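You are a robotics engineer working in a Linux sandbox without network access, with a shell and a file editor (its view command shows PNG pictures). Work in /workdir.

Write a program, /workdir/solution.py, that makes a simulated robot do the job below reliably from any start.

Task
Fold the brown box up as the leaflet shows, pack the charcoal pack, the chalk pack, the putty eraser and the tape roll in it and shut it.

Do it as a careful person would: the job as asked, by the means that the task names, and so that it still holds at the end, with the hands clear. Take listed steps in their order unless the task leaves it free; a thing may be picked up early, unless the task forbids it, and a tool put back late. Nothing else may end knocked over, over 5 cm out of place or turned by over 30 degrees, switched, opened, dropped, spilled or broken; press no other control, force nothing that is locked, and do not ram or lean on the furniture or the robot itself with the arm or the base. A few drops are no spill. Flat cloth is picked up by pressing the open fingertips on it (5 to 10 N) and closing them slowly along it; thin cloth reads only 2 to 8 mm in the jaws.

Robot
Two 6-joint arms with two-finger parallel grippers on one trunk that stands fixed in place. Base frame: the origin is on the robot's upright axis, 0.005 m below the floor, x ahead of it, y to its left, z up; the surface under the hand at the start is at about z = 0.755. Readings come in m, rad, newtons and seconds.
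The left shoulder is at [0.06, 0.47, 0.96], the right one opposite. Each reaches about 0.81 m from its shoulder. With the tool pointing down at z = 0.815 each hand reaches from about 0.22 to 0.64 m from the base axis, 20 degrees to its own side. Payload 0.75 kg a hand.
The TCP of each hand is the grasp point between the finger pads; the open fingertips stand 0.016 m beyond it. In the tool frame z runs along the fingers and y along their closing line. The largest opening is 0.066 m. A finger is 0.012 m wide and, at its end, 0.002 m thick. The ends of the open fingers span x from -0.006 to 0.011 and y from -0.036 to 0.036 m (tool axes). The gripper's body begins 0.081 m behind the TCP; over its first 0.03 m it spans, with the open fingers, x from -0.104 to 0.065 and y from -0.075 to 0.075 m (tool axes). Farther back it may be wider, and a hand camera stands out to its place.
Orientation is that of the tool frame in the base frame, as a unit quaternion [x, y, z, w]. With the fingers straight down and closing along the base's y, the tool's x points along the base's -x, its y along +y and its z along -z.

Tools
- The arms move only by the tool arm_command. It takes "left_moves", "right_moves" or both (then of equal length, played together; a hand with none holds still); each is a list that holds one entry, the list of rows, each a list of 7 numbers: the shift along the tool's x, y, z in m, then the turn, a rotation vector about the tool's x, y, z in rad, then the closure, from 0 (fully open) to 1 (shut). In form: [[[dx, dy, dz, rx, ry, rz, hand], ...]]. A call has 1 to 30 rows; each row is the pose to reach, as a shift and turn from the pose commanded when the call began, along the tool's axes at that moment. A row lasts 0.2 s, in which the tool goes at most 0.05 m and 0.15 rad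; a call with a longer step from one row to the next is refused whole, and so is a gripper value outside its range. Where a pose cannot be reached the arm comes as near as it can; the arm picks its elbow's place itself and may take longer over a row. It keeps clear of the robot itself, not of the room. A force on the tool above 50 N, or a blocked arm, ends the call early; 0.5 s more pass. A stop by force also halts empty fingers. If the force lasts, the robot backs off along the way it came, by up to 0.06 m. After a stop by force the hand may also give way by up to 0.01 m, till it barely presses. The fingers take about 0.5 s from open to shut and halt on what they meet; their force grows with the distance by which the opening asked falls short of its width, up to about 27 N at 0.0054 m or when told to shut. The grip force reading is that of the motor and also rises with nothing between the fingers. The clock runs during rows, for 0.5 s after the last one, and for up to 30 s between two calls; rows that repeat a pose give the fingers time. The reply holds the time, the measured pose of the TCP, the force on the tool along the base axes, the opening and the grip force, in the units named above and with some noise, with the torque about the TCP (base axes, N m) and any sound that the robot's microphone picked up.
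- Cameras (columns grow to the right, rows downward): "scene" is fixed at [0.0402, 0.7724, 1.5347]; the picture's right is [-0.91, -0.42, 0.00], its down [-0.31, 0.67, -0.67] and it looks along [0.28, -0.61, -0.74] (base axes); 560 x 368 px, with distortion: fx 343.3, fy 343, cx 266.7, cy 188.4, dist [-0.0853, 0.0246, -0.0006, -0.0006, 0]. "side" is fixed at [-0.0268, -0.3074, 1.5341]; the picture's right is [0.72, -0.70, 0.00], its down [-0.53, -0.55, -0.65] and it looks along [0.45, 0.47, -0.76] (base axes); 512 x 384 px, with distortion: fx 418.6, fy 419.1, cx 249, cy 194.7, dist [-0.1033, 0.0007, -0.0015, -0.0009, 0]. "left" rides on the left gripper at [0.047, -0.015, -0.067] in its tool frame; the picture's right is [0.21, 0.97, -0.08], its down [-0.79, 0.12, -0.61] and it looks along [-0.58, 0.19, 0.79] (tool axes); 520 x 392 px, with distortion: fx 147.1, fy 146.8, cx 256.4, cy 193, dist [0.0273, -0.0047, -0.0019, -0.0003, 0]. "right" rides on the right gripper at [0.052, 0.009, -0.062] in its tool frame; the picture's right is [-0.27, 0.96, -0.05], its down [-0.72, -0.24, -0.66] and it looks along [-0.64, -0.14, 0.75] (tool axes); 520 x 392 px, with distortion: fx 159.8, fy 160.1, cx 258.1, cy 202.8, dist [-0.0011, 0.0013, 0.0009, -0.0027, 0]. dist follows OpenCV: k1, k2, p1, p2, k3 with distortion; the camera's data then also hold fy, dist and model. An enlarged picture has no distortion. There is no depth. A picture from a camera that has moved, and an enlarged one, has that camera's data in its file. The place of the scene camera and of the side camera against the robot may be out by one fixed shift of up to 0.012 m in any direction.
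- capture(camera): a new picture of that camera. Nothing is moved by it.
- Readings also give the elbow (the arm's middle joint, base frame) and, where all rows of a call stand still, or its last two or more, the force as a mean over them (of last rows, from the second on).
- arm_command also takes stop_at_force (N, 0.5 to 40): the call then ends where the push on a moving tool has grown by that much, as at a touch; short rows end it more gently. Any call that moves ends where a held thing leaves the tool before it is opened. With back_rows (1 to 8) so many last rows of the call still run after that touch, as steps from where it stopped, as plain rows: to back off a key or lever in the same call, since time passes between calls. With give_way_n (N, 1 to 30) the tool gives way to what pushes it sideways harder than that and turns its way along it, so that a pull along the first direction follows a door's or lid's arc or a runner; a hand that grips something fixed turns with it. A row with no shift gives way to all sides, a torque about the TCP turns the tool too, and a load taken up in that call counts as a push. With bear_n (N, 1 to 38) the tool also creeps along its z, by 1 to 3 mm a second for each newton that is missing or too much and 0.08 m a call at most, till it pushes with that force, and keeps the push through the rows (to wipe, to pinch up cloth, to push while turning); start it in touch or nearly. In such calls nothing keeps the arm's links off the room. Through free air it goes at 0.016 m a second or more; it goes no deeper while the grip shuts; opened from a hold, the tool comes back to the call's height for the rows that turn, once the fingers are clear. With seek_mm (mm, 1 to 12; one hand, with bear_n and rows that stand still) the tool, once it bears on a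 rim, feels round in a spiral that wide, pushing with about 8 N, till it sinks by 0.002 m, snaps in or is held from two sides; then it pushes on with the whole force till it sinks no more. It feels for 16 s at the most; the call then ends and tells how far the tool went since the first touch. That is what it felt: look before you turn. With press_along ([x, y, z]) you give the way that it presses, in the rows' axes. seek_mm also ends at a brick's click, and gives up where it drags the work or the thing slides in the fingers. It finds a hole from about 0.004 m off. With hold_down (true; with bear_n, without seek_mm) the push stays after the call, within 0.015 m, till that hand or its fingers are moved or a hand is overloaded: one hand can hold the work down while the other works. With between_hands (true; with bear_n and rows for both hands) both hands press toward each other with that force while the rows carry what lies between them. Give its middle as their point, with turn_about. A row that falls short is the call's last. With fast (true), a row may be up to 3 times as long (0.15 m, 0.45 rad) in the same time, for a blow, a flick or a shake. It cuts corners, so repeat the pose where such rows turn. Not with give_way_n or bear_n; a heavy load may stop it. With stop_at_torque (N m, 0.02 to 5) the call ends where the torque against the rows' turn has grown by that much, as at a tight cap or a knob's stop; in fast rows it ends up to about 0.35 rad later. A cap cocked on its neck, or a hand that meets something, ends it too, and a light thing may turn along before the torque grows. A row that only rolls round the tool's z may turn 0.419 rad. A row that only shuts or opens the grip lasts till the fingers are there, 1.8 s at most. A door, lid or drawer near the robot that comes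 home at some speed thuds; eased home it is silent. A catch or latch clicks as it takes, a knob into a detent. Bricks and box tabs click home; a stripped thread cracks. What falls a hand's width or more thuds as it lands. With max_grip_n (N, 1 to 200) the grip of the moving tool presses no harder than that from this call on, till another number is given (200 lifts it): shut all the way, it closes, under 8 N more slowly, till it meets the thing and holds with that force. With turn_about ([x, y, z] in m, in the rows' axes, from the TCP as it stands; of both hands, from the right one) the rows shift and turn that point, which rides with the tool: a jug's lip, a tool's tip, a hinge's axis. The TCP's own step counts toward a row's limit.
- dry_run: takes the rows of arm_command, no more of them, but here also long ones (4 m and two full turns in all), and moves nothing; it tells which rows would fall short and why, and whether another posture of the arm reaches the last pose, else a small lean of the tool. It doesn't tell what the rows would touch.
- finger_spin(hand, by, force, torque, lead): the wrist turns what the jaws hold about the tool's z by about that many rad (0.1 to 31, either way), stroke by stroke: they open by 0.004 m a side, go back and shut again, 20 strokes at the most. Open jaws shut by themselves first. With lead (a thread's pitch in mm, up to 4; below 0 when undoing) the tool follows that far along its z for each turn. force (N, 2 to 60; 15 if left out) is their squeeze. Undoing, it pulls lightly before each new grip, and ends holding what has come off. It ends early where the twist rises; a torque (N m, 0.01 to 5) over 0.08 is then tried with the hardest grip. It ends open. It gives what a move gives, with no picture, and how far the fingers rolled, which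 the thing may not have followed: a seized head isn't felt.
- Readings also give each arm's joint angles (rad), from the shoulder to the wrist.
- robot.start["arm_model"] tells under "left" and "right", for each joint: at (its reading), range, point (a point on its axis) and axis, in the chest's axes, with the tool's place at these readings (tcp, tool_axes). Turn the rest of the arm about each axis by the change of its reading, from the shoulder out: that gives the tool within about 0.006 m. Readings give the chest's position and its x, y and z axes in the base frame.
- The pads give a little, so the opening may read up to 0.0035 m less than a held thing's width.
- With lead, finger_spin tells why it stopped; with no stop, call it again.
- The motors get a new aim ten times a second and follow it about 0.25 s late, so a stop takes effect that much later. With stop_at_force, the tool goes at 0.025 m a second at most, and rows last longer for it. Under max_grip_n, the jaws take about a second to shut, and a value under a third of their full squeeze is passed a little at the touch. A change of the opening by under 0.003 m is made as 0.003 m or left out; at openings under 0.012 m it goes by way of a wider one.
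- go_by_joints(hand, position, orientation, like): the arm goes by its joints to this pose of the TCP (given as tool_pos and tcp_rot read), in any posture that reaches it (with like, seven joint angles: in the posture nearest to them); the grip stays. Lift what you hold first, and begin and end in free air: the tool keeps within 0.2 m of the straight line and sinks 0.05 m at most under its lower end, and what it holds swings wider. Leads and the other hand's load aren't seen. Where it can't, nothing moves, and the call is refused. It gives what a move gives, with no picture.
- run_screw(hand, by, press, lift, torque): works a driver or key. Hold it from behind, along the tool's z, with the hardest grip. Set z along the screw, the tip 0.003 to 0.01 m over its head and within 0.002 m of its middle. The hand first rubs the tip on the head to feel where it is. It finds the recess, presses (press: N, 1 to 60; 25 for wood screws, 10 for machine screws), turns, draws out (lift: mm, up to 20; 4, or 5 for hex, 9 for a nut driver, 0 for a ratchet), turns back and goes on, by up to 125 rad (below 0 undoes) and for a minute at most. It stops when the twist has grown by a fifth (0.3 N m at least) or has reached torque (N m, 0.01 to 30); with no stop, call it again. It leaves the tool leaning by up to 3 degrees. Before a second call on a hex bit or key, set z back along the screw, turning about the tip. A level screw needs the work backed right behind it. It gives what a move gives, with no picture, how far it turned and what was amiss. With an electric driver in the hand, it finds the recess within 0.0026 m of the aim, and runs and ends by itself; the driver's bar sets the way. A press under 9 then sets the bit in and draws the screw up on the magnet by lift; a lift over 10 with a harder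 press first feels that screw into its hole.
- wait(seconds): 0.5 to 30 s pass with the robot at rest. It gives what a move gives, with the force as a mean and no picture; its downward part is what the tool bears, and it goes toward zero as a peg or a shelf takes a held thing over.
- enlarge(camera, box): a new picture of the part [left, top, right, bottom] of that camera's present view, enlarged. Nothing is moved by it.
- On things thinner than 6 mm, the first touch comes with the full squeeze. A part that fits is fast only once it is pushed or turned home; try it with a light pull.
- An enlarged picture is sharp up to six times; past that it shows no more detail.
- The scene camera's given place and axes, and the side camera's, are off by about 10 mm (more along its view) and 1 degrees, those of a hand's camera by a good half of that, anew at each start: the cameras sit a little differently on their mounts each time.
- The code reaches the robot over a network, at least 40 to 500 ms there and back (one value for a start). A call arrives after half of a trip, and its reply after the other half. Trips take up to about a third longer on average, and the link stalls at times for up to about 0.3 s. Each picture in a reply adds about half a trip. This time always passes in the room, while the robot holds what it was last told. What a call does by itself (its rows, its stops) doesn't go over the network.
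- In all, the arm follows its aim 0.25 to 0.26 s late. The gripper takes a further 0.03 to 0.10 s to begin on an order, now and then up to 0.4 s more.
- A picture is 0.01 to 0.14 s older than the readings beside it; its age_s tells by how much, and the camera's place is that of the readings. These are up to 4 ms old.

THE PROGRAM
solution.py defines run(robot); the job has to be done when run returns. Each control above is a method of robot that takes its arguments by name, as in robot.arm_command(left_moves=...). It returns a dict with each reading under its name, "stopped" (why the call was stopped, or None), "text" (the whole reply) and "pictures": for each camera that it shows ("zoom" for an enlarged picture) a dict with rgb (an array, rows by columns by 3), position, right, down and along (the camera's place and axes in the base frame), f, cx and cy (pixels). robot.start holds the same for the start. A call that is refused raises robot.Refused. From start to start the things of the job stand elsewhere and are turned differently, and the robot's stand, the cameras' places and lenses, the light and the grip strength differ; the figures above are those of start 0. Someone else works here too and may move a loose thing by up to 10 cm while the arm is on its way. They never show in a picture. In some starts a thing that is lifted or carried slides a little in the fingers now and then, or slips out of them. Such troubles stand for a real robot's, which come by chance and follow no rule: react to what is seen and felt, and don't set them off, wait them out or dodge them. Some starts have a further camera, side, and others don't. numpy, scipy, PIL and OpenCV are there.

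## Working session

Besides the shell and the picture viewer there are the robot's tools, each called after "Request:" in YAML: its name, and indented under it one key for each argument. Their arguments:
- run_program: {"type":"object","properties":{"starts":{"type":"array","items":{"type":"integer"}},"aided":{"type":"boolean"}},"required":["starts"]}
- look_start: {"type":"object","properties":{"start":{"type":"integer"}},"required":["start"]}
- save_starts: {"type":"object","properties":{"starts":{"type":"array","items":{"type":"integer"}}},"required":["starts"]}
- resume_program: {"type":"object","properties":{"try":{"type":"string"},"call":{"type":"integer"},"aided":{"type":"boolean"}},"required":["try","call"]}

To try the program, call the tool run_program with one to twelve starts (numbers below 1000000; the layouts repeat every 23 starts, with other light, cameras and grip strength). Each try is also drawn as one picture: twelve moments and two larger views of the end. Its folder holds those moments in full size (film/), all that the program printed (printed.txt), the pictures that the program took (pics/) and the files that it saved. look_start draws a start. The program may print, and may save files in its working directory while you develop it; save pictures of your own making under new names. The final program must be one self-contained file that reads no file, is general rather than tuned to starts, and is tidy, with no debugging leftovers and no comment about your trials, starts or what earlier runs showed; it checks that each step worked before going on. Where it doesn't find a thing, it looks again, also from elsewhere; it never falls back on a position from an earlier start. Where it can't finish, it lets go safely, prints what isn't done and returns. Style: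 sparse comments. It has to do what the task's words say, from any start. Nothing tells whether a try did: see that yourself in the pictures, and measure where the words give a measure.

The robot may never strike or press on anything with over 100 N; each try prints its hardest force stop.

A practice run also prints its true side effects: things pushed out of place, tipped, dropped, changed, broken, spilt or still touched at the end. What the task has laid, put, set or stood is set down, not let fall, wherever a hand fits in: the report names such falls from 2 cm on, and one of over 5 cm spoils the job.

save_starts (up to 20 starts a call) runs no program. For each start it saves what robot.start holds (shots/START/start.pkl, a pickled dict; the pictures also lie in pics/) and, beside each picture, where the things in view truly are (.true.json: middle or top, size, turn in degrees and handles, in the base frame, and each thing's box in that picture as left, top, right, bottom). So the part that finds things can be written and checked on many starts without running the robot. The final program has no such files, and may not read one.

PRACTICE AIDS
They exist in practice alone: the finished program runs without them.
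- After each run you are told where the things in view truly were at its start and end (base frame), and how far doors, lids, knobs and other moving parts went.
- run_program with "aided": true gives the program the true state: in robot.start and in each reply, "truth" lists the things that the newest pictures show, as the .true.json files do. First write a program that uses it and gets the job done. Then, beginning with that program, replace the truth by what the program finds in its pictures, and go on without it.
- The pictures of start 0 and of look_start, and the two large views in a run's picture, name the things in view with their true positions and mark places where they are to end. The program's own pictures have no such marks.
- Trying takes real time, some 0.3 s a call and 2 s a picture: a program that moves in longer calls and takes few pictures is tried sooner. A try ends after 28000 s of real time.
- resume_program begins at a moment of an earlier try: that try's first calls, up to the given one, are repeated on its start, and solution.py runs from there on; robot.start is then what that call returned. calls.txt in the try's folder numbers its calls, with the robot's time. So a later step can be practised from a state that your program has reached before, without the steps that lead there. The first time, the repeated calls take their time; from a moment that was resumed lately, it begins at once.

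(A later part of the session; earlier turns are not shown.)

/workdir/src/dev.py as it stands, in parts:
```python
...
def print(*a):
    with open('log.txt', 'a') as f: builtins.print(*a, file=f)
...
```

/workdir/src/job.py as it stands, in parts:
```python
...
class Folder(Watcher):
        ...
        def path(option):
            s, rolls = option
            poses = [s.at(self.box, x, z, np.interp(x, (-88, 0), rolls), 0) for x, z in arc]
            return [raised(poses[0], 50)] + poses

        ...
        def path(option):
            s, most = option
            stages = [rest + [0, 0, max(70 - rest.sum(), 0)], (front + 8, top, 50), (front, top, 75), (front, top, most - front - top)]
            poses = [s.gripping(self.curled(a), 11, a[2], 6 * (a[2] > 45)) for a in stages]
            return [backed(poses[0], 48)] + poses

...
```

```bash
cd /workdir && tail -n 68 runs/086_start119/calls.txt | awk '{printf "%s:%s:%s ", $1,$2,substr($4,1,4)}'; echo; cat > t18.py <<'E'
# t18.py RUN n : montage of the last n pictures
import sys,glob,os,cv2,numpy as np
from PIL import Image
d=glob.glob('runs/'+sys.argv[1])[0]
pics=sorted(glob.glob(d+'/pics/*.png'),key=lambda f:int(os.path.basename(f).split('_')[0]))
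sel=[pics[int(i)] for i in sys.argv[2:]]; print([os.path.basename(f) for f in sel])
ims=[cv2.resize(np.array(Image.open(f).convert('RGB')),(480,360)) for f in sel]
while len(ims)%3: ims.append(cv2.resize(np.array(Image.open(sorted(glob.glob(d+'/film/*'))[-1]).convert('RGB')),(480,360)))
Image.fromarray(np.vstack([np.hstack(ims[i:i+3]) for i in range(0,len(ims),3)])).save('v/m.png')
E
python3 t18.py 086_start119 -5 -4 -3 -2 -1
```

```text
803:1939.4:arm_ 804:1946.1:arm_ 805:1951.2:arm_ 806:1954.9:arm_ 807:1957.2:arm_ 808:1961.2:arm_ 809:1962.3:arm_ 810:1963.4:arm_ 811:1964.5:arm_ 812:1966.6:arm_ 813:1968.3:arm_ 814:1971.8:arm_ 815:1973.3:arm_ 816:1974.4:arm_ 817:1976.5:arm_ 818:1977.8:arm_ 819:1979.1:arm_ 820:1980.5:arm_ 821:1981.8:arm_ 822:1983.1:arm_ 823:1984.4:arm_ 824:1985.7:arm_ 825:1987.0:arm_ 826:1988.5:arm_ 827:1989.8:arm_ 828:1991.1:arm_ 829:1992.4:arm_ 830:1993.7:arm_ 831:1994.5:arm_ 832:2001.2:arm_ 833:2003.6:arm_ 834:2006.9:arm_ 835:2008.8:arm_ 836:2010.7:arm_ 837:2014.0:arm_ 838:2015.9:arm_ 839:2019.4:arm_ 840:2020.9:arm_ 841:2024.4:arm_ 842:2035.1:wait 843:2037.0:arm_ 844:2041.1:arm_ 845:2047.2:arm_ 846:2047.3:capt 847:2052.4:arm_ 848:2052.6:capt 849:2052.8:enla 850:2053.1:enla 851:2063.6:arm_ 852:2063.8:capt 853:2070.8:arm_ 854:2073.5:arm_ 855:2073.7:capt 856:2080.7:arm_ 857:2084.2:arm_ 858:2084.3:capt 859:2084.6:enla 860:2084.9:enla 861:2097.9:arm_ 862:2098.1:capt 863:2104.6:arm_ 864:2104.8:capt 865:2105.1:enla 866:2105.3:enla 867:2112.1:arm_ 868:2113.4:arm_ 869:2114.7:arm_ 870:2118.8:arm_ 
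['927_zoom.png', '929_left.png', '931_left.png', '932_zoom.png', '933_zoom.png']
```

View /workdir/v/m.png

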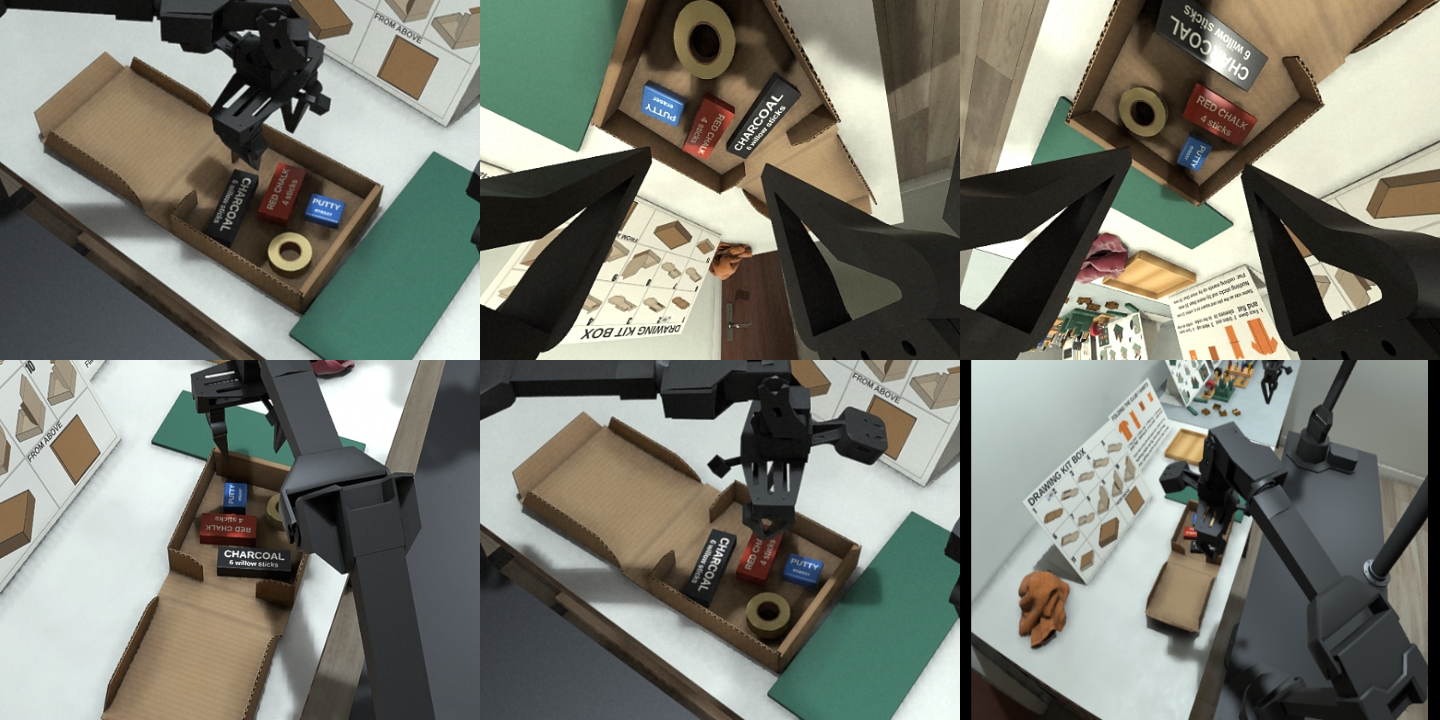

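```bash
cd /workdir && ls src && wc -l src/*.py && cat src/shut.py
```

```text
ORDER
arm.py
box.py
dev.py
e1.py
e2.py
e3.py
e4.py
job.py
kin.py
main.py
pack.py
plan.py
see.py
shut.py
things.py
watch.py
   223 src/arm.py
   175 src/box.py
   200 src/dev.py
     6 src/e1.py
     4 src/e2.py
     3 src/e3.py
    13 src/e4.py
   456 src/job.py
    99 src/kin.py
    82 src/main.py
   186 src/pack.py
   198 src/plan.py
   236 src/see.py
    89 src/shut.py
   149 src/things.py
   212 src/watch.py
  2331 total


class Closer(Loader):
    def ajar(self, opening, flap=None):
        """The box with its lid this many degrees short of shut."""
        return self.box.bent({'back': min(180 - opening, 90), 'lid': max(90 - opening, 0), 'flap': flap or self.box.angles['flap']})

    def on_lid(self, s, opening, off=0):
        place = self.ajar(opening).point('lid', 0, np.interp(opening, (40, 110), (255, 300)), -1.5 - off)
        x, _, z = apply(inv(self.box.crease('back')), place) / MM
        return s.at(self.box, x, z, np.interp(opening, (25, 90, 155), (-25, -38, -62)), 0)

    def on_flap(self, s, roll, opening, flap, off=0):
        """The lower fingertip lies on the flap, the upper one covers the lid."""
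        x, _, z = apply(inv(self.box.crease('front')), self.ajar(opening, flap).point('flap', 0, 346, -1.5 - off)) / MM
        gap = (22 * math.sin(flap * DEG) + np.interp(flap, (75, 90), (5, 2))) / math.sin((opening - roll) * DEG)
        return s.at(self.box, x, z, roll, gap, -1), gap * MM

    def tuck_flap(self):
        """The left hand brings the lid over and backs the box up, while the right one bends the flap in behind the front wall."""
        rig, left, right = self.rig, self.left, self.right
        first, rest = 180 - self.box.angles['back'] - self.box.angles['lid'], self.box.angles['flap']

        def pushing(s):
            return [backed(self.on_lid(s, first, 22), 35), self.on_lid(s, first, 22)] + [self.on_lid(s, a) for a in (*np.linspace(first, 40, 10), 20)]

        def catching(grip):
            return [self.on_flap(*grip, *stage)[0] for stage in ((24, rest, 20), (23, rest, 6), (19, rest + 3))]

        def backing(option):
            s, roll = option
            return [s.at(self.box, x, z, roll, 0) for x, z in ((-22, 75), (-22, 36), (-2.5, 36), (120, 85), (120, 64), (120, 48))]

        poses = pushing(self.steady(self.ridge_holds((0, -30)), stances('back', [0]), pushing, Box(self.box.T)))
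        self.travel(left, poses[0], 0)
        rig.move(left, poses[1:-1])
        rig.move(right, [raised(right.goal, 12), backed(raised(right.goal, 12), 60)], step=5 * MM)
        rig.move(left, poses[-1:], step=5 * MM)
        self.box = self.ajar(20)
        options = [(cost - roll / 12, (s, roll)) for cost, s in stances('front', (0, -20), (0, 10, -10)) for roll in range(-20, -61, -5)]
        grip = self.choose(right, options, catching, 35 * MM)
        poses = catching(grip)
        self.travel(right, poses[0], self.on_flap(*grip, 19, rest)[1])
        rig.move(right, poses[1:2])
        rig.settle(right)
        rig.move(right, poses[2:], step=3 * MM)
        self.rise(left, 40)
        options = [(cost + abs(roll + 40) / 60, (s, roll)) for cost, s in stances('back', [grip[0].along]) for roll in (-30, -40, -50)]
        behind = backing(self.choose(left, options, backing, 0))
        self.travel(left, behind[0], 0)
        rig.move(left, behind[1:2])
        rig.settle(left)
        rig.move(left, behind[2:3], step=3 * MM)
        for opening, flap in [*zip(np.linspace(19, 16, 8), np.linspace(rest + 6, 106, 8)), (15, 107), (13.5, 107), (12, 106), (10, 104), (8, 102)]:
            push = self.way(0, 3.5 * min((flap - rest) / (100 - rest), 1))
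            rig.steer({right: (*self.on_flap(*grip, opening, flap), push), left: (behind[2], 0, -push)})
        rig.move(right, [right.goal])
        rig.move(left, behind[1::-1] + behind[3:4], step=7 * MM)
        rig.move(left, behind[4:5], step=3 * MM)
        rig.move(right, [pose(None, self.way(0, v, w) * MM) @ right.goal for v, w in ((-8, 3), (-30, 20))], step=3 * MM)
        rig.move(left, behind[5:], step=3 * MM, push=-4 * EZ)
        self.box = self.ajar(3, 90)
        self.withdraw(right)
        self.rise(left, 50)

    def press_lid(self):
        arm, spot = self.left, self.at(0, -62, 46.5)
        T = self.choose(arm, [(abs(turn) / 900, self.leaning(arm, spot, turn)) for turn in (0, 90, -90)], lambda T: [raised(T, 70), T], 0)
        self.approach(arm, T, 0, 70, 40)
        for force in (2, 4, 6, 9, 12, 16):
            if arm.error()[2] > -1 * MM:
                break
            self.rig.move(arm, [T], push=-force * EZ, rest=1)
        self.dwell(10)
        self.box = self.ajar(0, 88)
        self.withdraw(arm)

    def shut(self):
        for attempt in range(4):
            self.look({'back': (range(24, 91, 8), 3), 'lid': (45, 20), 'flap': (60, 25)}, ['base'])
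            opening = 180 - self.box.angles['back'] - self.box.angles['lid']
            if attempt and opening < 6:
                return
            if opening > 10:
                if self.box.angles['flap'] < 46:
                    self.fold_flap()
                self.tuck_flap()
            self.press_lid()
        raise Trouble('the lid does not stay shut')
```

```bash
cd /workdir && ls runs/086_start119 && ls runs/086_start119/pics | tail -40 && sed -n 795,870p runs/086_start119/calls.txt | cut -c1-200
```

```text
calls.txt
film
film.png
pics
printed.txt
solution.py
804_left.json
804_left.png
805_zoom.json
805_zoom.png
806_zoom.json
806_zoom.png
856_left.json
856_left.png
858_left.json
858_left.png
859_zoom.json
859_zoom.png
860_zoom.json
860_zoom.png
912_left.json
912_left.png
915_left.json
915_left.png
916_zoom.json
916_zoom.png
917_zoom.json
917_zoom.png
919_left.json
919_left.png
922_left.json
922_left.png
925_left.json
925_left.png
926_zoom.json
926_zoom.png
927_zoom.json
927_zoom.png
929_left.json
929_left.png
931_left.json
931_left.png
932_zoom.json
932_zoom.png
933_zoom.json
933_zoom.png
795 1913.2 s enlarge
796 1922.9 s arm_command
797 1927.8 s arm_command
798 1929.5 s arm_command
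799 1930.6 s arm_command
800 1931.7 s arm_command
801 1933.0 s arm_command
802 1934.1 s arm_command
803 1939.4 s arm_command
804 1946.1 s arm_command
805 1951.2 s arm_command
806 1954.9 s arm_command
807 1957.2 s arm_command
808 1961.2 s arm_command
809 1962.3 s arm_command
810 1963.4 s arm_command
811 1964.5 s arm_command
812 1966.6 s arm_command
813 1968.3 s arm_command
814 1971.8 s arm_command
815 1973.3 s arm_command
816 1974.4 s arm_command
817 1976.5 s arm_command
818 1977.8 s arm_command
819 1979.1 s arm_command
820 1980.5 s arm_command
821 1981.8 s arm_command
822 1983.1 s arm_command
823 1984.4 s arm_command
824 1985.7 s arm_command
825 1987.0 s arm_command
826 1988.5 s arm_command
827 1989.8 s arm_command
828 1991.1 s arm_command
829 1992.4 s arm_command
830 1993.7 s arm_command
831 1994.5 s arm_command
832 2001.2 s arm_command
833 2003.6 s arm_command
834 2006.9 s arm_command
835 2008.8 s arm_command
836 2010.7 s arm_command
837 2014.0 s arm_command
838 2015.9 s arm_command
839 2019.4 s arm_command
840 2020.9 s arm_command
841 2024.4 s arm_command
842 2035.1 s wait
843 2037.0 s arm_command
844 2041.1 s arm_command
845 2047.2 s arm_command
846 2047.3 s capture
847 2052.4 s arm_command
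848 2052.6 s capture
849 2052.8 s enlarge
850 2053.1 s enlarge
851 2063.6 s arm_command
852 2063.8 s capture
853 2070.8 s arm_command
854 2073.5 s arm_command
855 2073.7 s capture
856 2080.7 s arm_command
857 2084.2 s arm_command
858 2084.3 s capture
859 2084.6 s enlarge
860 2084.9 s enlarge
861 2097.9 s arm_command
862 2098.1 s capture
863 2104.6 s arm_command
864 2104.8 s capture
865 2105.1 s enlarge
866 2105.3 s enlarge
867 2112.1 s arm_command
868 2113.4 s arm_command
869 2114.7 s arm_command
870 2118.8 s arm_command
```

```bash
cd /workdir && cat src/watch.py && cat src/main.py && cat src/e2.py src/e3.py
```

```text
WORK_PLACE = np.array([0.45, 0.18, 0.753])
FRONT_STATION = (0.405, 0.235)
LID_STATION = (0.40, 0.11)
PACK_STATION = (0.39, 0.01)
FREE_DEPTH = 0.37
HAND_CAMERA = np.array([50, 0, -65]) * MM


class Stance:
    """Hand poses across a crease: x into the parent panel, z up from it (mm), roll toward the parent (degrees)."""

    def __init__(self, name, along, flip, tilt):
        self.name, self.along, self.flip, self.tilt = name, along, flip, tilt

    def at(self, box, x, z, roll, gap, finger=1):
        R = rot(EY * roll * DEG) @ rot(EX * self.tilt * DEG) @ np.c_[self.flip * EY, self.flip * EX, -EZ]
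        tip = TIP + (EY * finger * self.flip * gap / 2 - EX * 8.5 * np.sign(self.tilt * self.flip)) * MM
        return box.crease(self.name, self.along) @ pose(R, np.array([x, 0, z]) * MM - R @ tip)

    def gripping(self, box, radius, angle, lag=3):
        return self.at(box, -radius * math.cos(angle * DEG), radius * math.sin(angle * DEG), angle + lag - 90, 0)


def stances(name, places, tilts=(0, 10, -10, 20, -20, 30, -30)):
    return [(abs(along - places[0]) / 300 + abs(tilt) / 60, Stance(name, along, flip, tilt))
            for along in places for flip in (1, -1) for tilt in tilts]


def endwise(box, name, along, end, radius, angle, flip):
    """Hand pose that holds a panel by one end, the fingers lying along the crease."""
    R = rot(EY * angle * DEG)
    y, z = flip * R[:, 2], -end * EY
    tool = np.c_[np.cross(y, z), y, z]
    return box.crease(name, along) @ pose(tool, -R[:, 0] * radius * MM - tool @ TIP)


class Watcher(Mover):
    """Keeps track of the box and the things."""

    def __init__(self, robot):
        super().__init__(robot)
        self.fixed = {n: View(p, np.zeros(6)) for n, p in robot.start['pictures'].items() if n in ('scene', 'side')}
        self.box, self.edge, self.wish = Box(pose(None, WORK_PLACE)), None, FRONT_STATION

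    def at(self, u, v, w=0):
        return apply(self.box.T, np.array([u, v, w]) * MM)

    def way(self, u, v, w=0):
        return self.box.T[:3, :3] @ [u, v, w]

    def blockers(self):
        return np.vstack([self.left.blockers(), self.right.blockers()])

    def snapshot(self, arm):
        return View(self.rig.robot.capture(camera=arm.name)['pictures'][arm.name], arm.mount, arm, self.blockers())

    def overviews(self, centre, radius):
        views = []
        for name, cam in self.fixed.items():
            size = np.array(cam.rgb.shape[1::-1])
            middle = np.clip(cam.project(centre), 20, size - 20)
            half = radius / np.linalg.norm(centre - cam.T[:3, 3]) * cam.focal * [1, 0.8]
            window = np.r_[np.maximum(middle - half, 0), np.minimum(middle + half, size)].astype(int).tolist()
            views.append(View(self.rig.robot.enlarge(camera=name, box=window)['pictures']['zoom'], cam.mount, None, self.blockers()))
        return views

    def view_from(self, arm, target, bearing, distance=0.22, slant=25):
        """Takes a hand picture of the target from about this bearing (degrees)."""
        def station(option):
            turn, slant, distance = option
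            way = rot(EZ * (bearing + turn) * DEG) @ EX
            T = hand_pose(target, np.cross(way, EZ), way * (slant - 10) * DEG)
            eye = target + distance * (math.sin(slant * DEG) * way + math.cos(slant * DEG) * EZ)
            return [pose(T[:3, :3], eye - T[:3, :3] @ HAND_CAMERA)]

        options = [(abs(turn) / 100 + abs(more) / 60 + 6 * far, (turn, slant + more, distance + far))
                   for turn in range(-180, 180, 20) for more in (0, -15, 15, 30) for far in (0, 0.05, 0.1, 0.18)]
        self.travel(arm, station(self.choose(arm, options, station, touching=False))[0], FULL_GAP)
        self.rig.refresh(arm)
        return self.snapshot(arm)

    def wake(self):
        for arm in (self.left, self.right):
            self.rig.anchor(arm, pose(np.diag([-1., 1, -1]), arm.read[:3, 3] + 0.01 * EZ))
            arm.relax()

    def find_box(self):
        """Looks for the box all over the table."""
        guess = self.box = Box(pose(None, [*WORK_PLACE[:2], self.box.T[2, 3]]), self.box.angles)
        self.park(self.right)
        for bearing, shift in ((180, 0), (120, 0.12), (200, -0.12)):
            views = [self.view_from(self.left, WORK_PLACE + (0.06 + shift) * EY, bearing, 0.42, 15)] + self.overviews(WORK_PLACE, 0.55)
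            scores, boxes = zip(*[search(v, guess, (0.17, 0.28), 60 * DEG, 14 * MM) for v in views])
            if max(scores) > 0.55:
                self.box = boxes[0 if scores[0] > 0.55 else np.argmax(scores)]
                return views
        raise Trouble('the box is not to be seen')

    def survey(self):
        """Calibrates cameras and arms on the flat blank, and finds what else is on the table."""
        for errors in [cam.mount for cam in self.fixed.values()] + [x for arm in (self.left, self.right) for x in (arm.mount, arm.offsets)]:
            errors[:] = 0
        views = self.find_box()
        for arm, stations in ((self.left, ((0, 150, 100, 25), (-90, 120, 170, 40), (80, 130, -130, 10), (90, -110, 140, 35), (-90, -110, 60, 15),
                                           (-100, 100, -100, 30), (0, -130, 100, -15), (0, 280, -150, 30))),
                              (self.right, ((-40, -140, -100, 45), (-90, -110, -170, 35), (0, -290, -60, 20),
                                            (40, -290, -150, 25), (-60, -290, 150, 10)))):
            views += [self.view_from(arm, self.at(u, v), bearing, 0.22, slant) for u, v, bearing, slant in stations]
            self.park(arm)
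        views += [self.snapshot(self.right)] + self.overviews(self.at(0, 0), 0.4)
        self.box = calibrate(views, self.box)
        if np.mean([agreement([v], self.box) > 0.35 for v in views]) < 0.8:
            raise Trouble('the pictures of the box do not agree')
        self.edge = find_table_edge(views, self.box)
        self.far_limit = max(self.far_limit, self.edge[0] + 0.2 * self.edge[1] + FREE_DEPTH)
        self.board = find_board(views, self.box)
        close = self.board_views(((-70, 0, -90), (70, 0, -110)))
        self.board = find_board(close + views[-6:], self.box)
        self.find_things(close + views[-3:])
        touches = []
        for arm, spots in ((self.right, ((-75, -150), (30, -150), (-75, -40))), (self.left, ((-75, -120), (75, -120), (75, 120), (-75, 120)))):
            for u, v in spots:
                options = [(abs(turn) / 900, self.leaning(arm, self.at(u, v, 1.5), turn)) for turn in (0, 90, -90)]
                for T in self.ranked(arm, options, lambda T: [T, raised(T, 50)], 0):
                    touches.append(self.touch(arm, T))
                    break
            self.park(arm)
        touched = self.box = calibrate(views, self.box, touches)
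        self.look({})
        if np.linalg.norm((self.box.T - touched.T)[:3, 3]) > 25 * MM:
            raise Trouble('the box has moved')
        return views

    def look(self, creases, panels=None):
        """Measures the box's place and these creases (name: one or several likely angles, and by how much they may be out)."""
        expected = {name: np.mean(angles) for name, (angles, _) in creases.items()}
        for bearings, enough in (((215, 125), 0.66), ((170, 80, 250), 0.6), ((215, 125), 0.5)):
            guess = self.box = self.box.bent(expected)
            target = np.mean([guess.point(k, *PANELS[k][3].mean(0) / MM) for k in panels or creases or ['base']], 0)
            views = [self.view_from(self.left, target, bearing) for bearing in bearings] + self.overviews(self.at(0, 50, 30), 0.28)
            self.box = track(views, guess, creases)
            share = agreement(views, self.box)
            if share > enough and np.linalg.norm((self.box.T - guess.T)[:3, 3]) < 0.05:
                return views
            if share < 0.5:
                self.find_box()
        raise Trouble('the box does not look as it should')

    def confirm(self, name, least, creases, panels=None):
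        self.look(creases, panels)
        if self.box.angles[name] < least:
            raise Trouble('a fold springs back too far')

    def resting(self, thing):
        """Puts the thing at the height of what lies under it."""
        centre = thing.T[:3, 3]
        centre[2] = self.table + 4 * MM
        if self.board_distance([centre]) == 0:
            centre[2] += 4 * MM
        elif panel_at(apply(inv(self.box.T), centre)[:2]) != 0:
            centre[2] -= 3 * MM
        centre[2] += thing.size[2] / 2 - 0.5 * MM
        return thing

    def find_things(self, views):
        step = 3 * MM
        points = grid((0.18, -0.42), (0.78, max(self.box.T[1, 3], 0.1) + 0.2), step, self.table + 24 * MM)
        flat = points.reshape(-1, 3)
        near = np.linalg.norm(flat - self.box.T[:3, 3], axis=1) < 0.24
        near |= self.board.distance(flat) < 0.13 if self.board else True
        allowed = (near & (flat[:, 0] > self.edge[0] + self.edge[1] * flat[:, 1])).reshape(points.shape[:2])
        self.things = {}
        for name in KINDS:
            for guess in islice(spot_thing(views, name, self.box, points, step, allowed), 3):
                thing, clearness = fit_thing(views, name, self.resting(guess), self.box)
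                if clearness > 0.6:
                    self.things[name] = thing
                    break

    def board_views(self, stations):
        middle = self.board.T[:3, 3] if self.board else self.at(0, -250)
        views = [self.view_from(self.right, middle + np.array([x, y, 0]) * MM, bearing, 0.27, 20) for x, y, bearing in stations]
        self.park(self.right)
        return views

    def look_for_things(self):
        self.park(self.right)
        views = self.look({})
        self.park(self.left)
        for stations in (((-70, 0, -90), (70, 0, -110)), ((-130, -70, -140), (130, -70, -150), (-130, 90, -60), (130, 90, -110))):
            views += self.board_views(stations)
            self.find_things(views)
            if len(self.things) == len(KINDS):
                return views
        raise Trouble('not to be seen: ' + ', '.join(KINDS.keys() - self.things.keys()))

    def station(self, wish):
        """The place nearest to the wished one where the box stands on the table, clear of the board."""
        P = apply(inv(self.box.T), placed(self.box.frames()[EDGE_PANEL], EDGE_POINT))[::4]
        self.wish, corners = wish, np.array([(-91.5, -96.5, 0), (-91.5, 96.5, 0)]) * MM
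        options = [(x, y, yaw) for x in np.arange(-0.01, 0.12, 0.005) for y in np.arange(0, 0.25, 0.005) for yaw in (-5, 0, 5)]
        for x, y, yaw in sorted(options, key=lambda o: math.hypot(1.5 * o[0], o[1], 0.002 * o[2])):
            T = pose(rot(EZ * yaw * DEG), [wish[0] + x, wish[1] + y, self.box.T[2, 3]])
            near = apply(T, corners)
            if (near[:, 0] - self.edge[0] - self.edge[1] * near[:, 1]).min() > 4 * MM and self.board_distance(apply(T, P)) > 22 * MM:
                return T
        return self.box.T

    def board_distance(self, points):
        return self.board.distance(points).min() if self.board else 1.0


class Job(Closer):
    def steps(self):
        """Each step of the leaflet: its name, how it is done, and the creases that it leaves in doubt if it fails."""
        yield 'finding the box', self.survey, None
        first = -1 if self.at(-114, 112)[0] > 0.315 else 1
        for name in (('side', first), ('side', -first)):
            yield 'raising the sides', partial(self.raise_side, name), {name: (40, 25)}
        for name in (('front ear', -1), ('front ear', 1)):
            yield 'turning the front ears in', partial(self.turn_ear, name), {name: (55, 30)}
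        yield 'raising the front wall', self.raise_front, {'front': (30, 20), 'top': (5, 5)}
        yield 'folding the inner wall over', self.crease_inner, {'front': (range(33, 62, 7), 3), 'top': ((4, 14), 4), 'inner': (35, 15)}
        yield 'locking the front wall', self.lock_front, CURLED_ANYHOW
        for name in (('back ear', -1), ('back ear', 1)):
            yield 'turning the back ears in', partial(self.turn_ear, name), {name: (55, 30)}
        yield 'raising the back wall', self.raise_back, {'back': (20, 14)}
        yield 'pressing the tabs home', partial(self.seat_tabs, self.right), {}
        for step, name in product((self.start_wing, self.fold_wing), (('wing', -1), ('wing', 1))):
            yield 'folding the lid wings in', partial(step, name), {'back': (28, 6), name: (50, 25)}
        yield 'folding the flap in', self.fold_flap, {'back': (28, 6), 'flap': (35, 25)}
        for count in range(1, len(KINDS) + 1):
            yield 'packing the things', partial(self.pack, count), {}
        yield 'shutting the lid', self.shut, None

    def set_down(self, arm):
        while arm.opening > 10 * MM and arm.error()[2] > -6 * MM and apply(arm.goal, arm.load)[:, 2].min() > self.table:
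            self.rise(arm, -6)
        arm.load = np.zeros((0, 3))

    def free_hand(self, arm):
        """Lets go and draws back slowly, as the fingers may be caught."""
        arm.relax()
        gap = min(arm.opening + (16 if len(arm.load) else 40) * MM, FULL_GAP) if arm.opening > 1 * MM else 0
        with suppress(Trouble):
            if len(arm.load):
                self.set_down(arm)
            self.open_upward(arm, gap)
        for back in (45, 20, 0, 0):
            arm.relax()
            try:
                return self.rig.move(arm, [raised(arm.goal, 8), backed(raised(arm.goal, 60 - back), back)], gap, step=3 * MM)
            except Stopped:
                gap *= 0.8
            except OutOfReach:
                pass

    def stand_back(self):
        for arm in (self.right, self.left):
            arm.relax()
            if arm.tool[2, 3] < self.table + 0.28:
                self.free_hand(arm)
        self.park(self.right)
        self.park(self.left)

    def persist(self, step, doubts, tries=6):
        cramped = False
        for attempt in range(tries):
            try:
                if attempt:
                    self.stand_back()
                if attempt and doubts is not None:
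                    self.look(doubts)
                if cramped and min(self.box.angles['side', side] for side in (-1, 1)) > 60:
                    self.bring_to(self.wish + self.chance.normal(0, (0.008, 0.025)) * (attempt > 1), 0)
                return step()
            except (Trouble, self.rig.robot.Refused) as trouble:
                cramped = isinstance(trouble, OutOfReach)
                if attempt == tries - 1:
                    raise


def run(robot):
    job, task = Job(robot), 'starting'
    try:
        job.wake()
        for task, step, doubts in job.steps():
            job.persist(step, doubts)
    except (Trouble, robot.Refused) as trouble:
        print(f'Not done: {task} and the steps after it ({trouble}).')
    with suppress(Trouble, robot.Refused):
        job.stand_back()
def experiment(J,rig,L,R,spy):
    traced(J); QUIET.update({'press_on','park','view_from','steer'})
    flow(J,21,21,1)
    J.stand_back(); J.dwell(20); snap(J,'end',J.at(0,0,50),0.16,('scene',)); print('#END',fmt(spy.ang))
def experiment(J,rig,L,R,spy):
    flow(J); J.stand_back()
    J.dwell(20); snap(J,'end',J.at(0,0,50),0.16,('scene',)); print('#END',fmt(spy.ang))
```

```bash
cd /workdir && cat src/dev.py && cat build.py
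```

```text
import pickle, base64, zlib, io, os, re
from PIL import Image
np.set_printoptions(suppress=True, linewidth=200, precision=1)
import builtins
def print(*a):
    with open('log.txt', 'a') as f: builtins.print(*a, file=f)
def tip(J, a, f=-1): return apply(inv(J.box.T) @ a.tool, TIP + EY * f * a.opening / 2) * 1000
def brief(J, a, tag='', f=-1):
    print(f"#{J.rig.robot.n} {tag} {tip(J,a,f).round(1).tolist()} F{(J.box.T[:3,:3].T@a.force).round().astype(int).tolist()} o{a.opening*1000:.1f} {J.rig.robot.state()}".replace(', ', ','))
SHORT = {'left side': ('side', -1), 'right side': ('side', 1), 'left front ear': ('front ear', -1), 'right front ear': ('front ear', 1),
         'front wall': 'front', 'wall top': 'top', 'inner wall': 'inner', 'left back ear': ('back ear', -1), 'right back ear': ('back ear', 1),
         'back wall': 'back', 'lid': 'lid', 'left lid wing': ('wing', -1), 'right lid wing': ('wing', 1), 'lid flap': 'flap'}
def abbr(k):
    return k if isinstance(k, str) else ''.join(w[0] for w in k[0].split()) + '-+'[k[1] > 0]
def fmt(angles):
    return ' '.join(f'{abbr(k)}={v:.0f}' for k, v in angles.items() if abs(v) > 1.5)
class Spy:
    def __init__(s, robot):
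        s.r = robot; s.start = robot.start; s.Refused = robot.Refused; s.n = 0; s.th = {}; s.ang = {}; s.fresh = {}; s.k = 0; s.shown = {}; s.rec = []; s.J = None; s.take(robot.start)
    def take(s, r):
        s.fresh = {}
        for t in r.get('truth', []):
            s.th[t['name']] = t
            if 'moves' in t and t['name'][10:] in SHORT: s.ang[SHORT[t['name'][10:]]] = s.fresh[SHORT[t['name'][10:]]] = t['now']
    def box(s):
        b = s.th['brown box']; return Box(pose(rot(EZ * b['yaw'] * DEG), b['centre']), dict(s.ang))
    def state(s):
        b = s.th.get('brown box')
        if not b: return ''
        return f"box {[round(x*1000) for x in b['centre']]} {b['yaw']:.0f} t{b['tilt']} " + s.changed()
    def changed(s):
        new = {k: s.fresh[k] for k in NAMES if k in s.fresh and abs(s.fresh[k] - s.shown.get(k, 0)) > 1.5}; s.shown.update(new)
        return ' '.join(f'{abbr(k)}={v:.0f}' for k, v in new.items())
    def __getattr__(s, name):
        def f(**k):
            s.n += 1
            if s.rec and s.rec[-1][0] == s.n - 1: s.rec[-1][1].update({a.name: a.command for a in s.J.rig.arms.values()})
            r = getattr(s.r, name)(**k); s.take(r)
            s.last = r
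            if s.J and name == 'arm_command':
                s.rec.append((s.n, {a.name: a.command for a in s.J.rig.arms.values()}, {x: y for x, y in r.items() if x not in ('pictures', 'truth', 'text')}))
                if s.n % 5 == 0: pickle.dump(s.rec, open('rec.pkl', 'wb'))
            odd = [l for l in r['text'].split('\n') if not re.match(r'(left_|right_|chest|time_s|taken|left joints|right joints|[\d.]+ times|every row|stops so far)', l)]
            if odd: print(f'  #{s.n} !', ' | '.join(odd)[:300])
            return r
        return f
def note(J, tag=''):
    r = J.rig
    o = ' '.join(f"{a.name[0]}: e{(J.box.T[:3,:3].T@a.error()[:3]*1000).round().astype(int).tolist()} fz{a.force[2]:.0f} o{a.opening*1000:.1f}" for a in r.arms.values() if a.aim is not None and a.tool[2,3]<J.box.T[2,3]+0.29)
    print(f'#{r.robot.n} {tag} {o} | {r.robot.state()}'.replace(', ', ','))
def snap(J, tag, P=None, half=0.16, cams=('scene', 'side')):
    spy = J.rig.robot
    for cam in cams:
        if cam in ('left', 'right'):
            p = spy.capture(camera=cam)['pictures'][cam]
        elif cam in J.fixed:
            c = J.fixed[cam]; Q = J.box.T[:3, 3] + 0.03 * EZ if P is None else P
            x, y = c.project(Q); h = half / np.linalg.norm(Q - c.T[:3, 3]) * c.focal[0]
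            H, W = c.rgb.shape[:2]
            p = spy.enlarge(camera=cam, box=[max(0, int(x - h)), max(0, int(y - h * .7)), min(W, int(x + h)), min(H, int(y + h * .7))])['pictures']['zoom']
        else: continue
        Image.fromarray(p['rgb']).save(f's{spy.n:03d}_{tag}_{cam}.png')
def checkpoint(J, tag):
    spy = J.rig.robot; J.rig.robot = None; J.rig.heard = ''
    import copy
    K = copy.deepcopy(J); J.rig.robot = spy
    for c in K.fixed.values():
        for a, v in list(vars(c).items()):
            if isinstance(v, np.ndarray) and v.size > 1e4: setattr(c, a, np.zeros(v.shape[:2] + (0,)))
    open(f'ck_{tag}.txt', 'w').write(base64.b64encode(zlib.compress(pickle.dumps(Packer.pack(K)))).decode() + f' {spy.n}')
    print(f'CHECKPOINT {tag} call {spy.n}')
class Packer:
    @staticmethod
    def pack(o):
        f = io.BytesIO()
        class P(pickle.Pickler):
            def persistent_id(s, x):
                return x.__name__ if isinstance(x, type) and globals().get(x.__name__) is x and x.__module__ == Packer.__module__ else None
        P(f).dump(o); return f.getvalue()
    @staticmethod
    def unpack(b):
        class U(pickle.Unpickler):
            def persistent_load(s, n): return globals()[n]
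        o = U(io.BytesIO(b)).load()
        for a in o.rig.arms.values() if hasattr(o, 'rig') else ():
            if not hasattr(a, 'camera'): a.camera = np.array([60, -15 if a.name == 'left' else 14, -72]) * MM
        return o
def restore(spy):
    b, n = CHECK.split()
    J = Packer.unpack(pickle.loads(zlib.decompress(base64.b64decode(b)))); J.rig.robot = spy; spy.n = int(n); spy.J = J
    return J
Mover.chance = np.random.default_rng(0)
def overlay(view, box, name):
    im = view.rgb.copy()
    _, _, px, _, bk = box.contour(view)
    for p, b in zip(px, bk): im[int(round(p[1])), int(round(p[0]))] = (255, 0, 255) if b else (0, 255, 0)
    Image.fromarray(im).save(name)
def flow(J, first=0, last=99, tries=6):
    import traceback
    if first == 0: J.wake()
    for i, (task, step, doubts) in enumerate(J.steps()):
        if not first <= i <= last: continue
        def f():
            try: step()
            except Trouble as e:
                print(f'#{J.rig.robot.n} TROUBLE {i} {e} @', ' '.join(f'{x.name}:{x.lineno}' for x in traceback.extract_tb(e.__traceback__)[1:4])); raise
        J.persist(f, doubts, tries)
        if isinstance(J.rig.robot, Spy): checkpoint(J, f'{i:02d}')
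def run(robot):
    import traceback
    spy = Spy(robot)
    J = restore(spy) if CHECK else Job(spy)
    spy.J = J
    try: experiment(J, J.rig, J.rig.left, J.rig.right, spy)
    except Trouble as e: print('#END GAVE UP', e)
    except Exception: print('#END CRASH', traceback.format_exc()[-700:])
    pickle.dump(spy.rec, open('rec.pkl', 'wb'))
    checkpoint(J, 'end')
ITEMS = {'charcoal pack': 'charcoal pack', 'chalk pack': 'chalk pack', 'putty eraser': 'putty eraser', 'tape roll': 'tape roll'}
def true_things(J):
    spy = J.rig.robot
    J.things = {k: Thing(J.frame @ pose(rot(EZ * spy.th[k]['yaw'] * DEG), spy.th[k]['centre']), np.array(spy.th[k]['size']), k == 'tape roll') for k in ITEMS if k in spy.th}
def dump_views(J, views, name, **more):
    import copy
    vs = [copy.copy(v) for v in views]
    for v in vs: v.log = None
    open(name, 'wb').write(Packer.pack(dict(views=vs, th=dict(J.rig.robot.th), frame=J.frame, board=J.board, **more)))
real_look, real_survey = Job.look, Job.survey
USE_TRUTH = False
def dev_survey(J):
    spy = J.rig.robot; views = real_survey(J); J.frame = getattr(J, 'frame', pose())
    print(f"#{spy.n} SURVEY", (J.box.T[:3,3]*1000).round(), 'off', ((J.box.T[:3,3]-spy.box().T[:3,3])*1000).round() if spy.th else '', 'agree', round(agreement(views, J.box), 2), 'edge', np.round(J.edge,2).tolist(), 'board', (J.board.T[:2,3]*1000).round(), (J.board.size*1000).round())
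    dump_views(J, views, 'survey.pkl', box=J.box)
    return views
def dev_look(J, creases, *a, **k):
    spy = J.rig.robot; guess = J.box.bent({n: x[0] for n, x in creases.items()}); spy.ang = {}
    views = real_look(J, creases, *a, **k); est = J.box
    if not spy.th:
        print(f"#{spy.n} LOOK {(est.T[:2,3]*1000).round().astype(int).tolist()} {rotvec(est.T[:3,:3])[2]/DEG:.0f} a{agreement(views, est):.2f} " + fmt({n: est.angles[n] for n in creases}))
        dump_views(J, views, f'look{spy.n:04d}.pkl', guess=guess, creases=creases, true=None)
        return views
    if not hasattr(J, 'framed'): J.frame = est.T @ inv(spy.box().T); J.framed = 1
    true = Box(J.frame @ spy.box().T, guess.angles | spy.ang); true.T[2, 3] = est.T[2, 3]
    dump_views(J, views, f'look{spy.n:04d}.pkl', guess=guess, creases=creases, true=true)
    D = inv(true.T) @ est.T
    print(f"#{spy.n} LOOK {(true.T[:2,3]*1000).round().astype(int).tolist()} {spy.th['brown box']['yaw']:.0f} d{(D[:2,3]*1000).round().astype(int).tolist()} a{agreement(views, est):.2f} ".replace(', ', ',')
          + ' '.join(f'{abbr(n)}={true.angles[n]:.0f}({est.angles[n]-true.angles[n]:+.0f})' for n in NAMES if n in creases or abs(true.angles[n] - est.angles[n]) > 4))
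    if USE_TRUTH:
        J.box = Box(est.T if np.linalg.norm(D[:2, 3]) < 0.004 else true.T, true.angles)
    return views
Job.look, Job.survey = dev_look, dev_survey
def traced(J):
    play = Rig.play
    def f(s, tracks, **k):
        import sys
        fr = sys._getframe(1)
        while fr.f_code.co_name in ('move', 'swing', 'nudge', 'settle', 'pause', 'follow'): fr = fr.f_back
        try: play(s, tracks, **k)
        finally:
            if fr.f_code.co_name not in QUIET:
                for a in tracks: brief(J, a, f"{fr.f_code.co_name}:{fr.f_lineno-fr.f_code.co_firstlineno} {a.name[0]} e{(J.box.T[:3,:3].T@a.error()[:3]*1000).round().astype(int).tolist()} g{s.robot.last[a.name+'_grip_force']:.0f}", 0)
    Rig.play = f
QUIET = {'travel', 'approach', 'rise'}
def rewind(J, rec, n):
    """set the arms' state to that after call n of an earlier try"""
    _, cmds, reply = [r for r in rec if r[0] == n][0]
    for a in J.rig.arms.values():
        a.take(reply); a.command = cmds[a.name]; a.aim = a.q + a.offsets; a.trim = np.zeros(6); a.gap = a.opening
    J.rig.robot.n = n
def closeup(J, cam, P, half, tag):
    spy = J.rig.robot
    c = J.fixed[cam] if cam in J.fixed else J.snapshot(J.rig.arms[cam])
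    x, y = c.project(P); h = half / np.linalg.norm(P - c.T[:3, 3]) * c.focal[0]; H, W = c.rgb.shape[:2]
    if cam not in J.fixed: Image.fromarray(c.rgb).save(f's{spy.n:03d}_{tag}_{cam}.png')
    try: p = spy.enlarge(camera=cam, box=[max(0, int(x - h)), max(0, int(y - h * .7)), min(W, int(x + h)), min(H, int(y + h * .7))])['pictures']['zoom']
    except spy.Refused: return
    Image.fromarray(p['rgb']).save(f's{spy.n:03d}_{tag}_{cam}.png')
def chain(J):
    a = J.rig.robot.ang; b = Box(pose(), dict(a))
    p = b.point('inner', 50, -195) * 1000
    return f"({a['front']},{a['top']},{a['inner']}) tab x{p[1]+96.5:.2f} z{p[2]:.2f}"
real_find = Job.find_things
def dev_find(J, views):
    real_find(J, views); spy = J.rig.robot; out = []
    if not isinstance(spy, Spy): return
    frame = getattr(J, 'frame', None)
    if frame is None: frame = J.frame = J.box.T @ inv(spy.box().T) if spy.th else pose()
    for k in ITEMS:
        if k not in J.things: out.append(k[:4] + ' MISSING'); continue
        x = J.things[k]; s = f"{k[:4]} {(x.T[:2,3]*1000).round().astype(int).tolist()}"
        if k in spy.th:
            t = spy.th[k]; D = inv(frame @ pose(rot(EZ * t['yaw'] * DEG), t['centre'])) @ x.T
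            s += f" d{np.linalg.norm(D[:2,3])*1000:.0f} z{D[2,3]*1000:.0f} {0 if x.round else wrap(rotvec(D[:3,:3])[2],math.pi)/DEG:.0f}°" + (f" TILT{t['tilt']}" if t['tilt'] > 3 else '')
        out.append(s)
    print(f'#{spy.n} THINGS', ' | '.join(out).replace(', ', ','))
    dump_views(J, views, f'things{spy.n:04d}.pkl', box=J.box, edge=J.edge)
Job.find_things = dev_find
def wrap(angle, period=2 * math.pi):
    return (angle + period / 2) % period - period / 2
import sys,glob,pickle,os
# build.py exp.py [checkpoint file [call]]
parts=[l.strip() for l in open('src/ORDER')]
s=''.join(open(f'src/{p}.py').read() for p in parts)
if len(sys.argv)>1:
    s+=open('src/dev.py').read()
    s+='\nCHECK=%r\n'%(open(glob.glob(sys.argv[2])[0]).read() if len(sys.argv)>2 else None)
    if len(sys.argv)>3:
        rec=[r for r in pickle.load(open(os.path.dirname(glob.glob(sys.argv[2])[0])+'/rec.pkl','rb')) if r[0]==int(sys.argv[3])]
        s+='REC=pickle.loads(%r)\n'%pickle.dumps(rec)
    s+=open(sys.argv[1]).read()
open('solution.py','w').write(s)
compile(s,'solution.py','exec')
```

View /workdir/runs/086_start119/film.png

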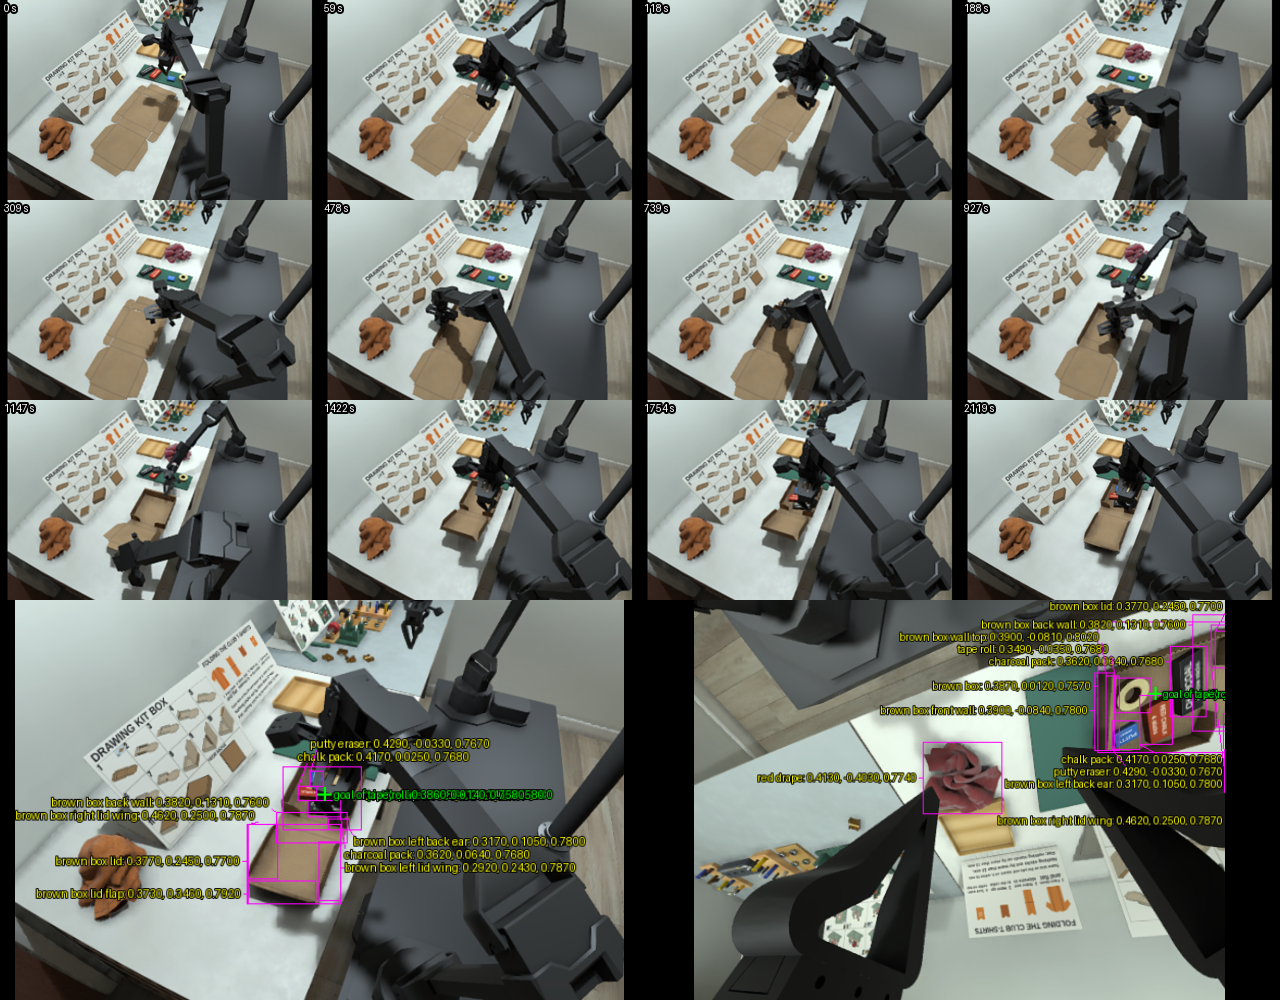

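```bash
cd /workdir && cat t18.py && python3 t18.py 086_start119 856 858 859 860 && sed -n 780,796p runs/086_start119/calls.txt && cat src/see.py
```

```text
# t18.py RUN n : montage of the last n pictures
import sys,glob,os,cv2,numpy as np
from PIL import Image
d=glob.glob('runs/'+sys.argv[1])[0]
pics=sorted(glob.glob(d+'/pics/*.png'),key=lambda f:int(os.path.basename(f).split('_')[0]))
sel=[pics[int(i)] for i in sys.argv[2:]]; print([os.path.basename(f) for f in sel])
ims=[cv2.resize(np.array(Image.open(f).convert('RGB')),(480,360)) for f in sel]
while len(ims)%3: ims.append(cv2.resize(np.array(Image.open(sorted(glob.glob(d+'/film/*'))[-1]).convert('RGB')),(480,360)))
Image.fromarray(np.vstack([np.hstack(ims[i:i+3]) for i in range(0,len(ims),3)])).save('v/m.png')Traceback (most recent call last):
  File "/workdir/t18.py", line 6, in <module>
    sel=[pics[int(i)] for i in sys.argv[2:]]; print([os.path.basename(f) for f in sel])
         ~~~~^^^^^^^^
IndexError: list index out of range
```

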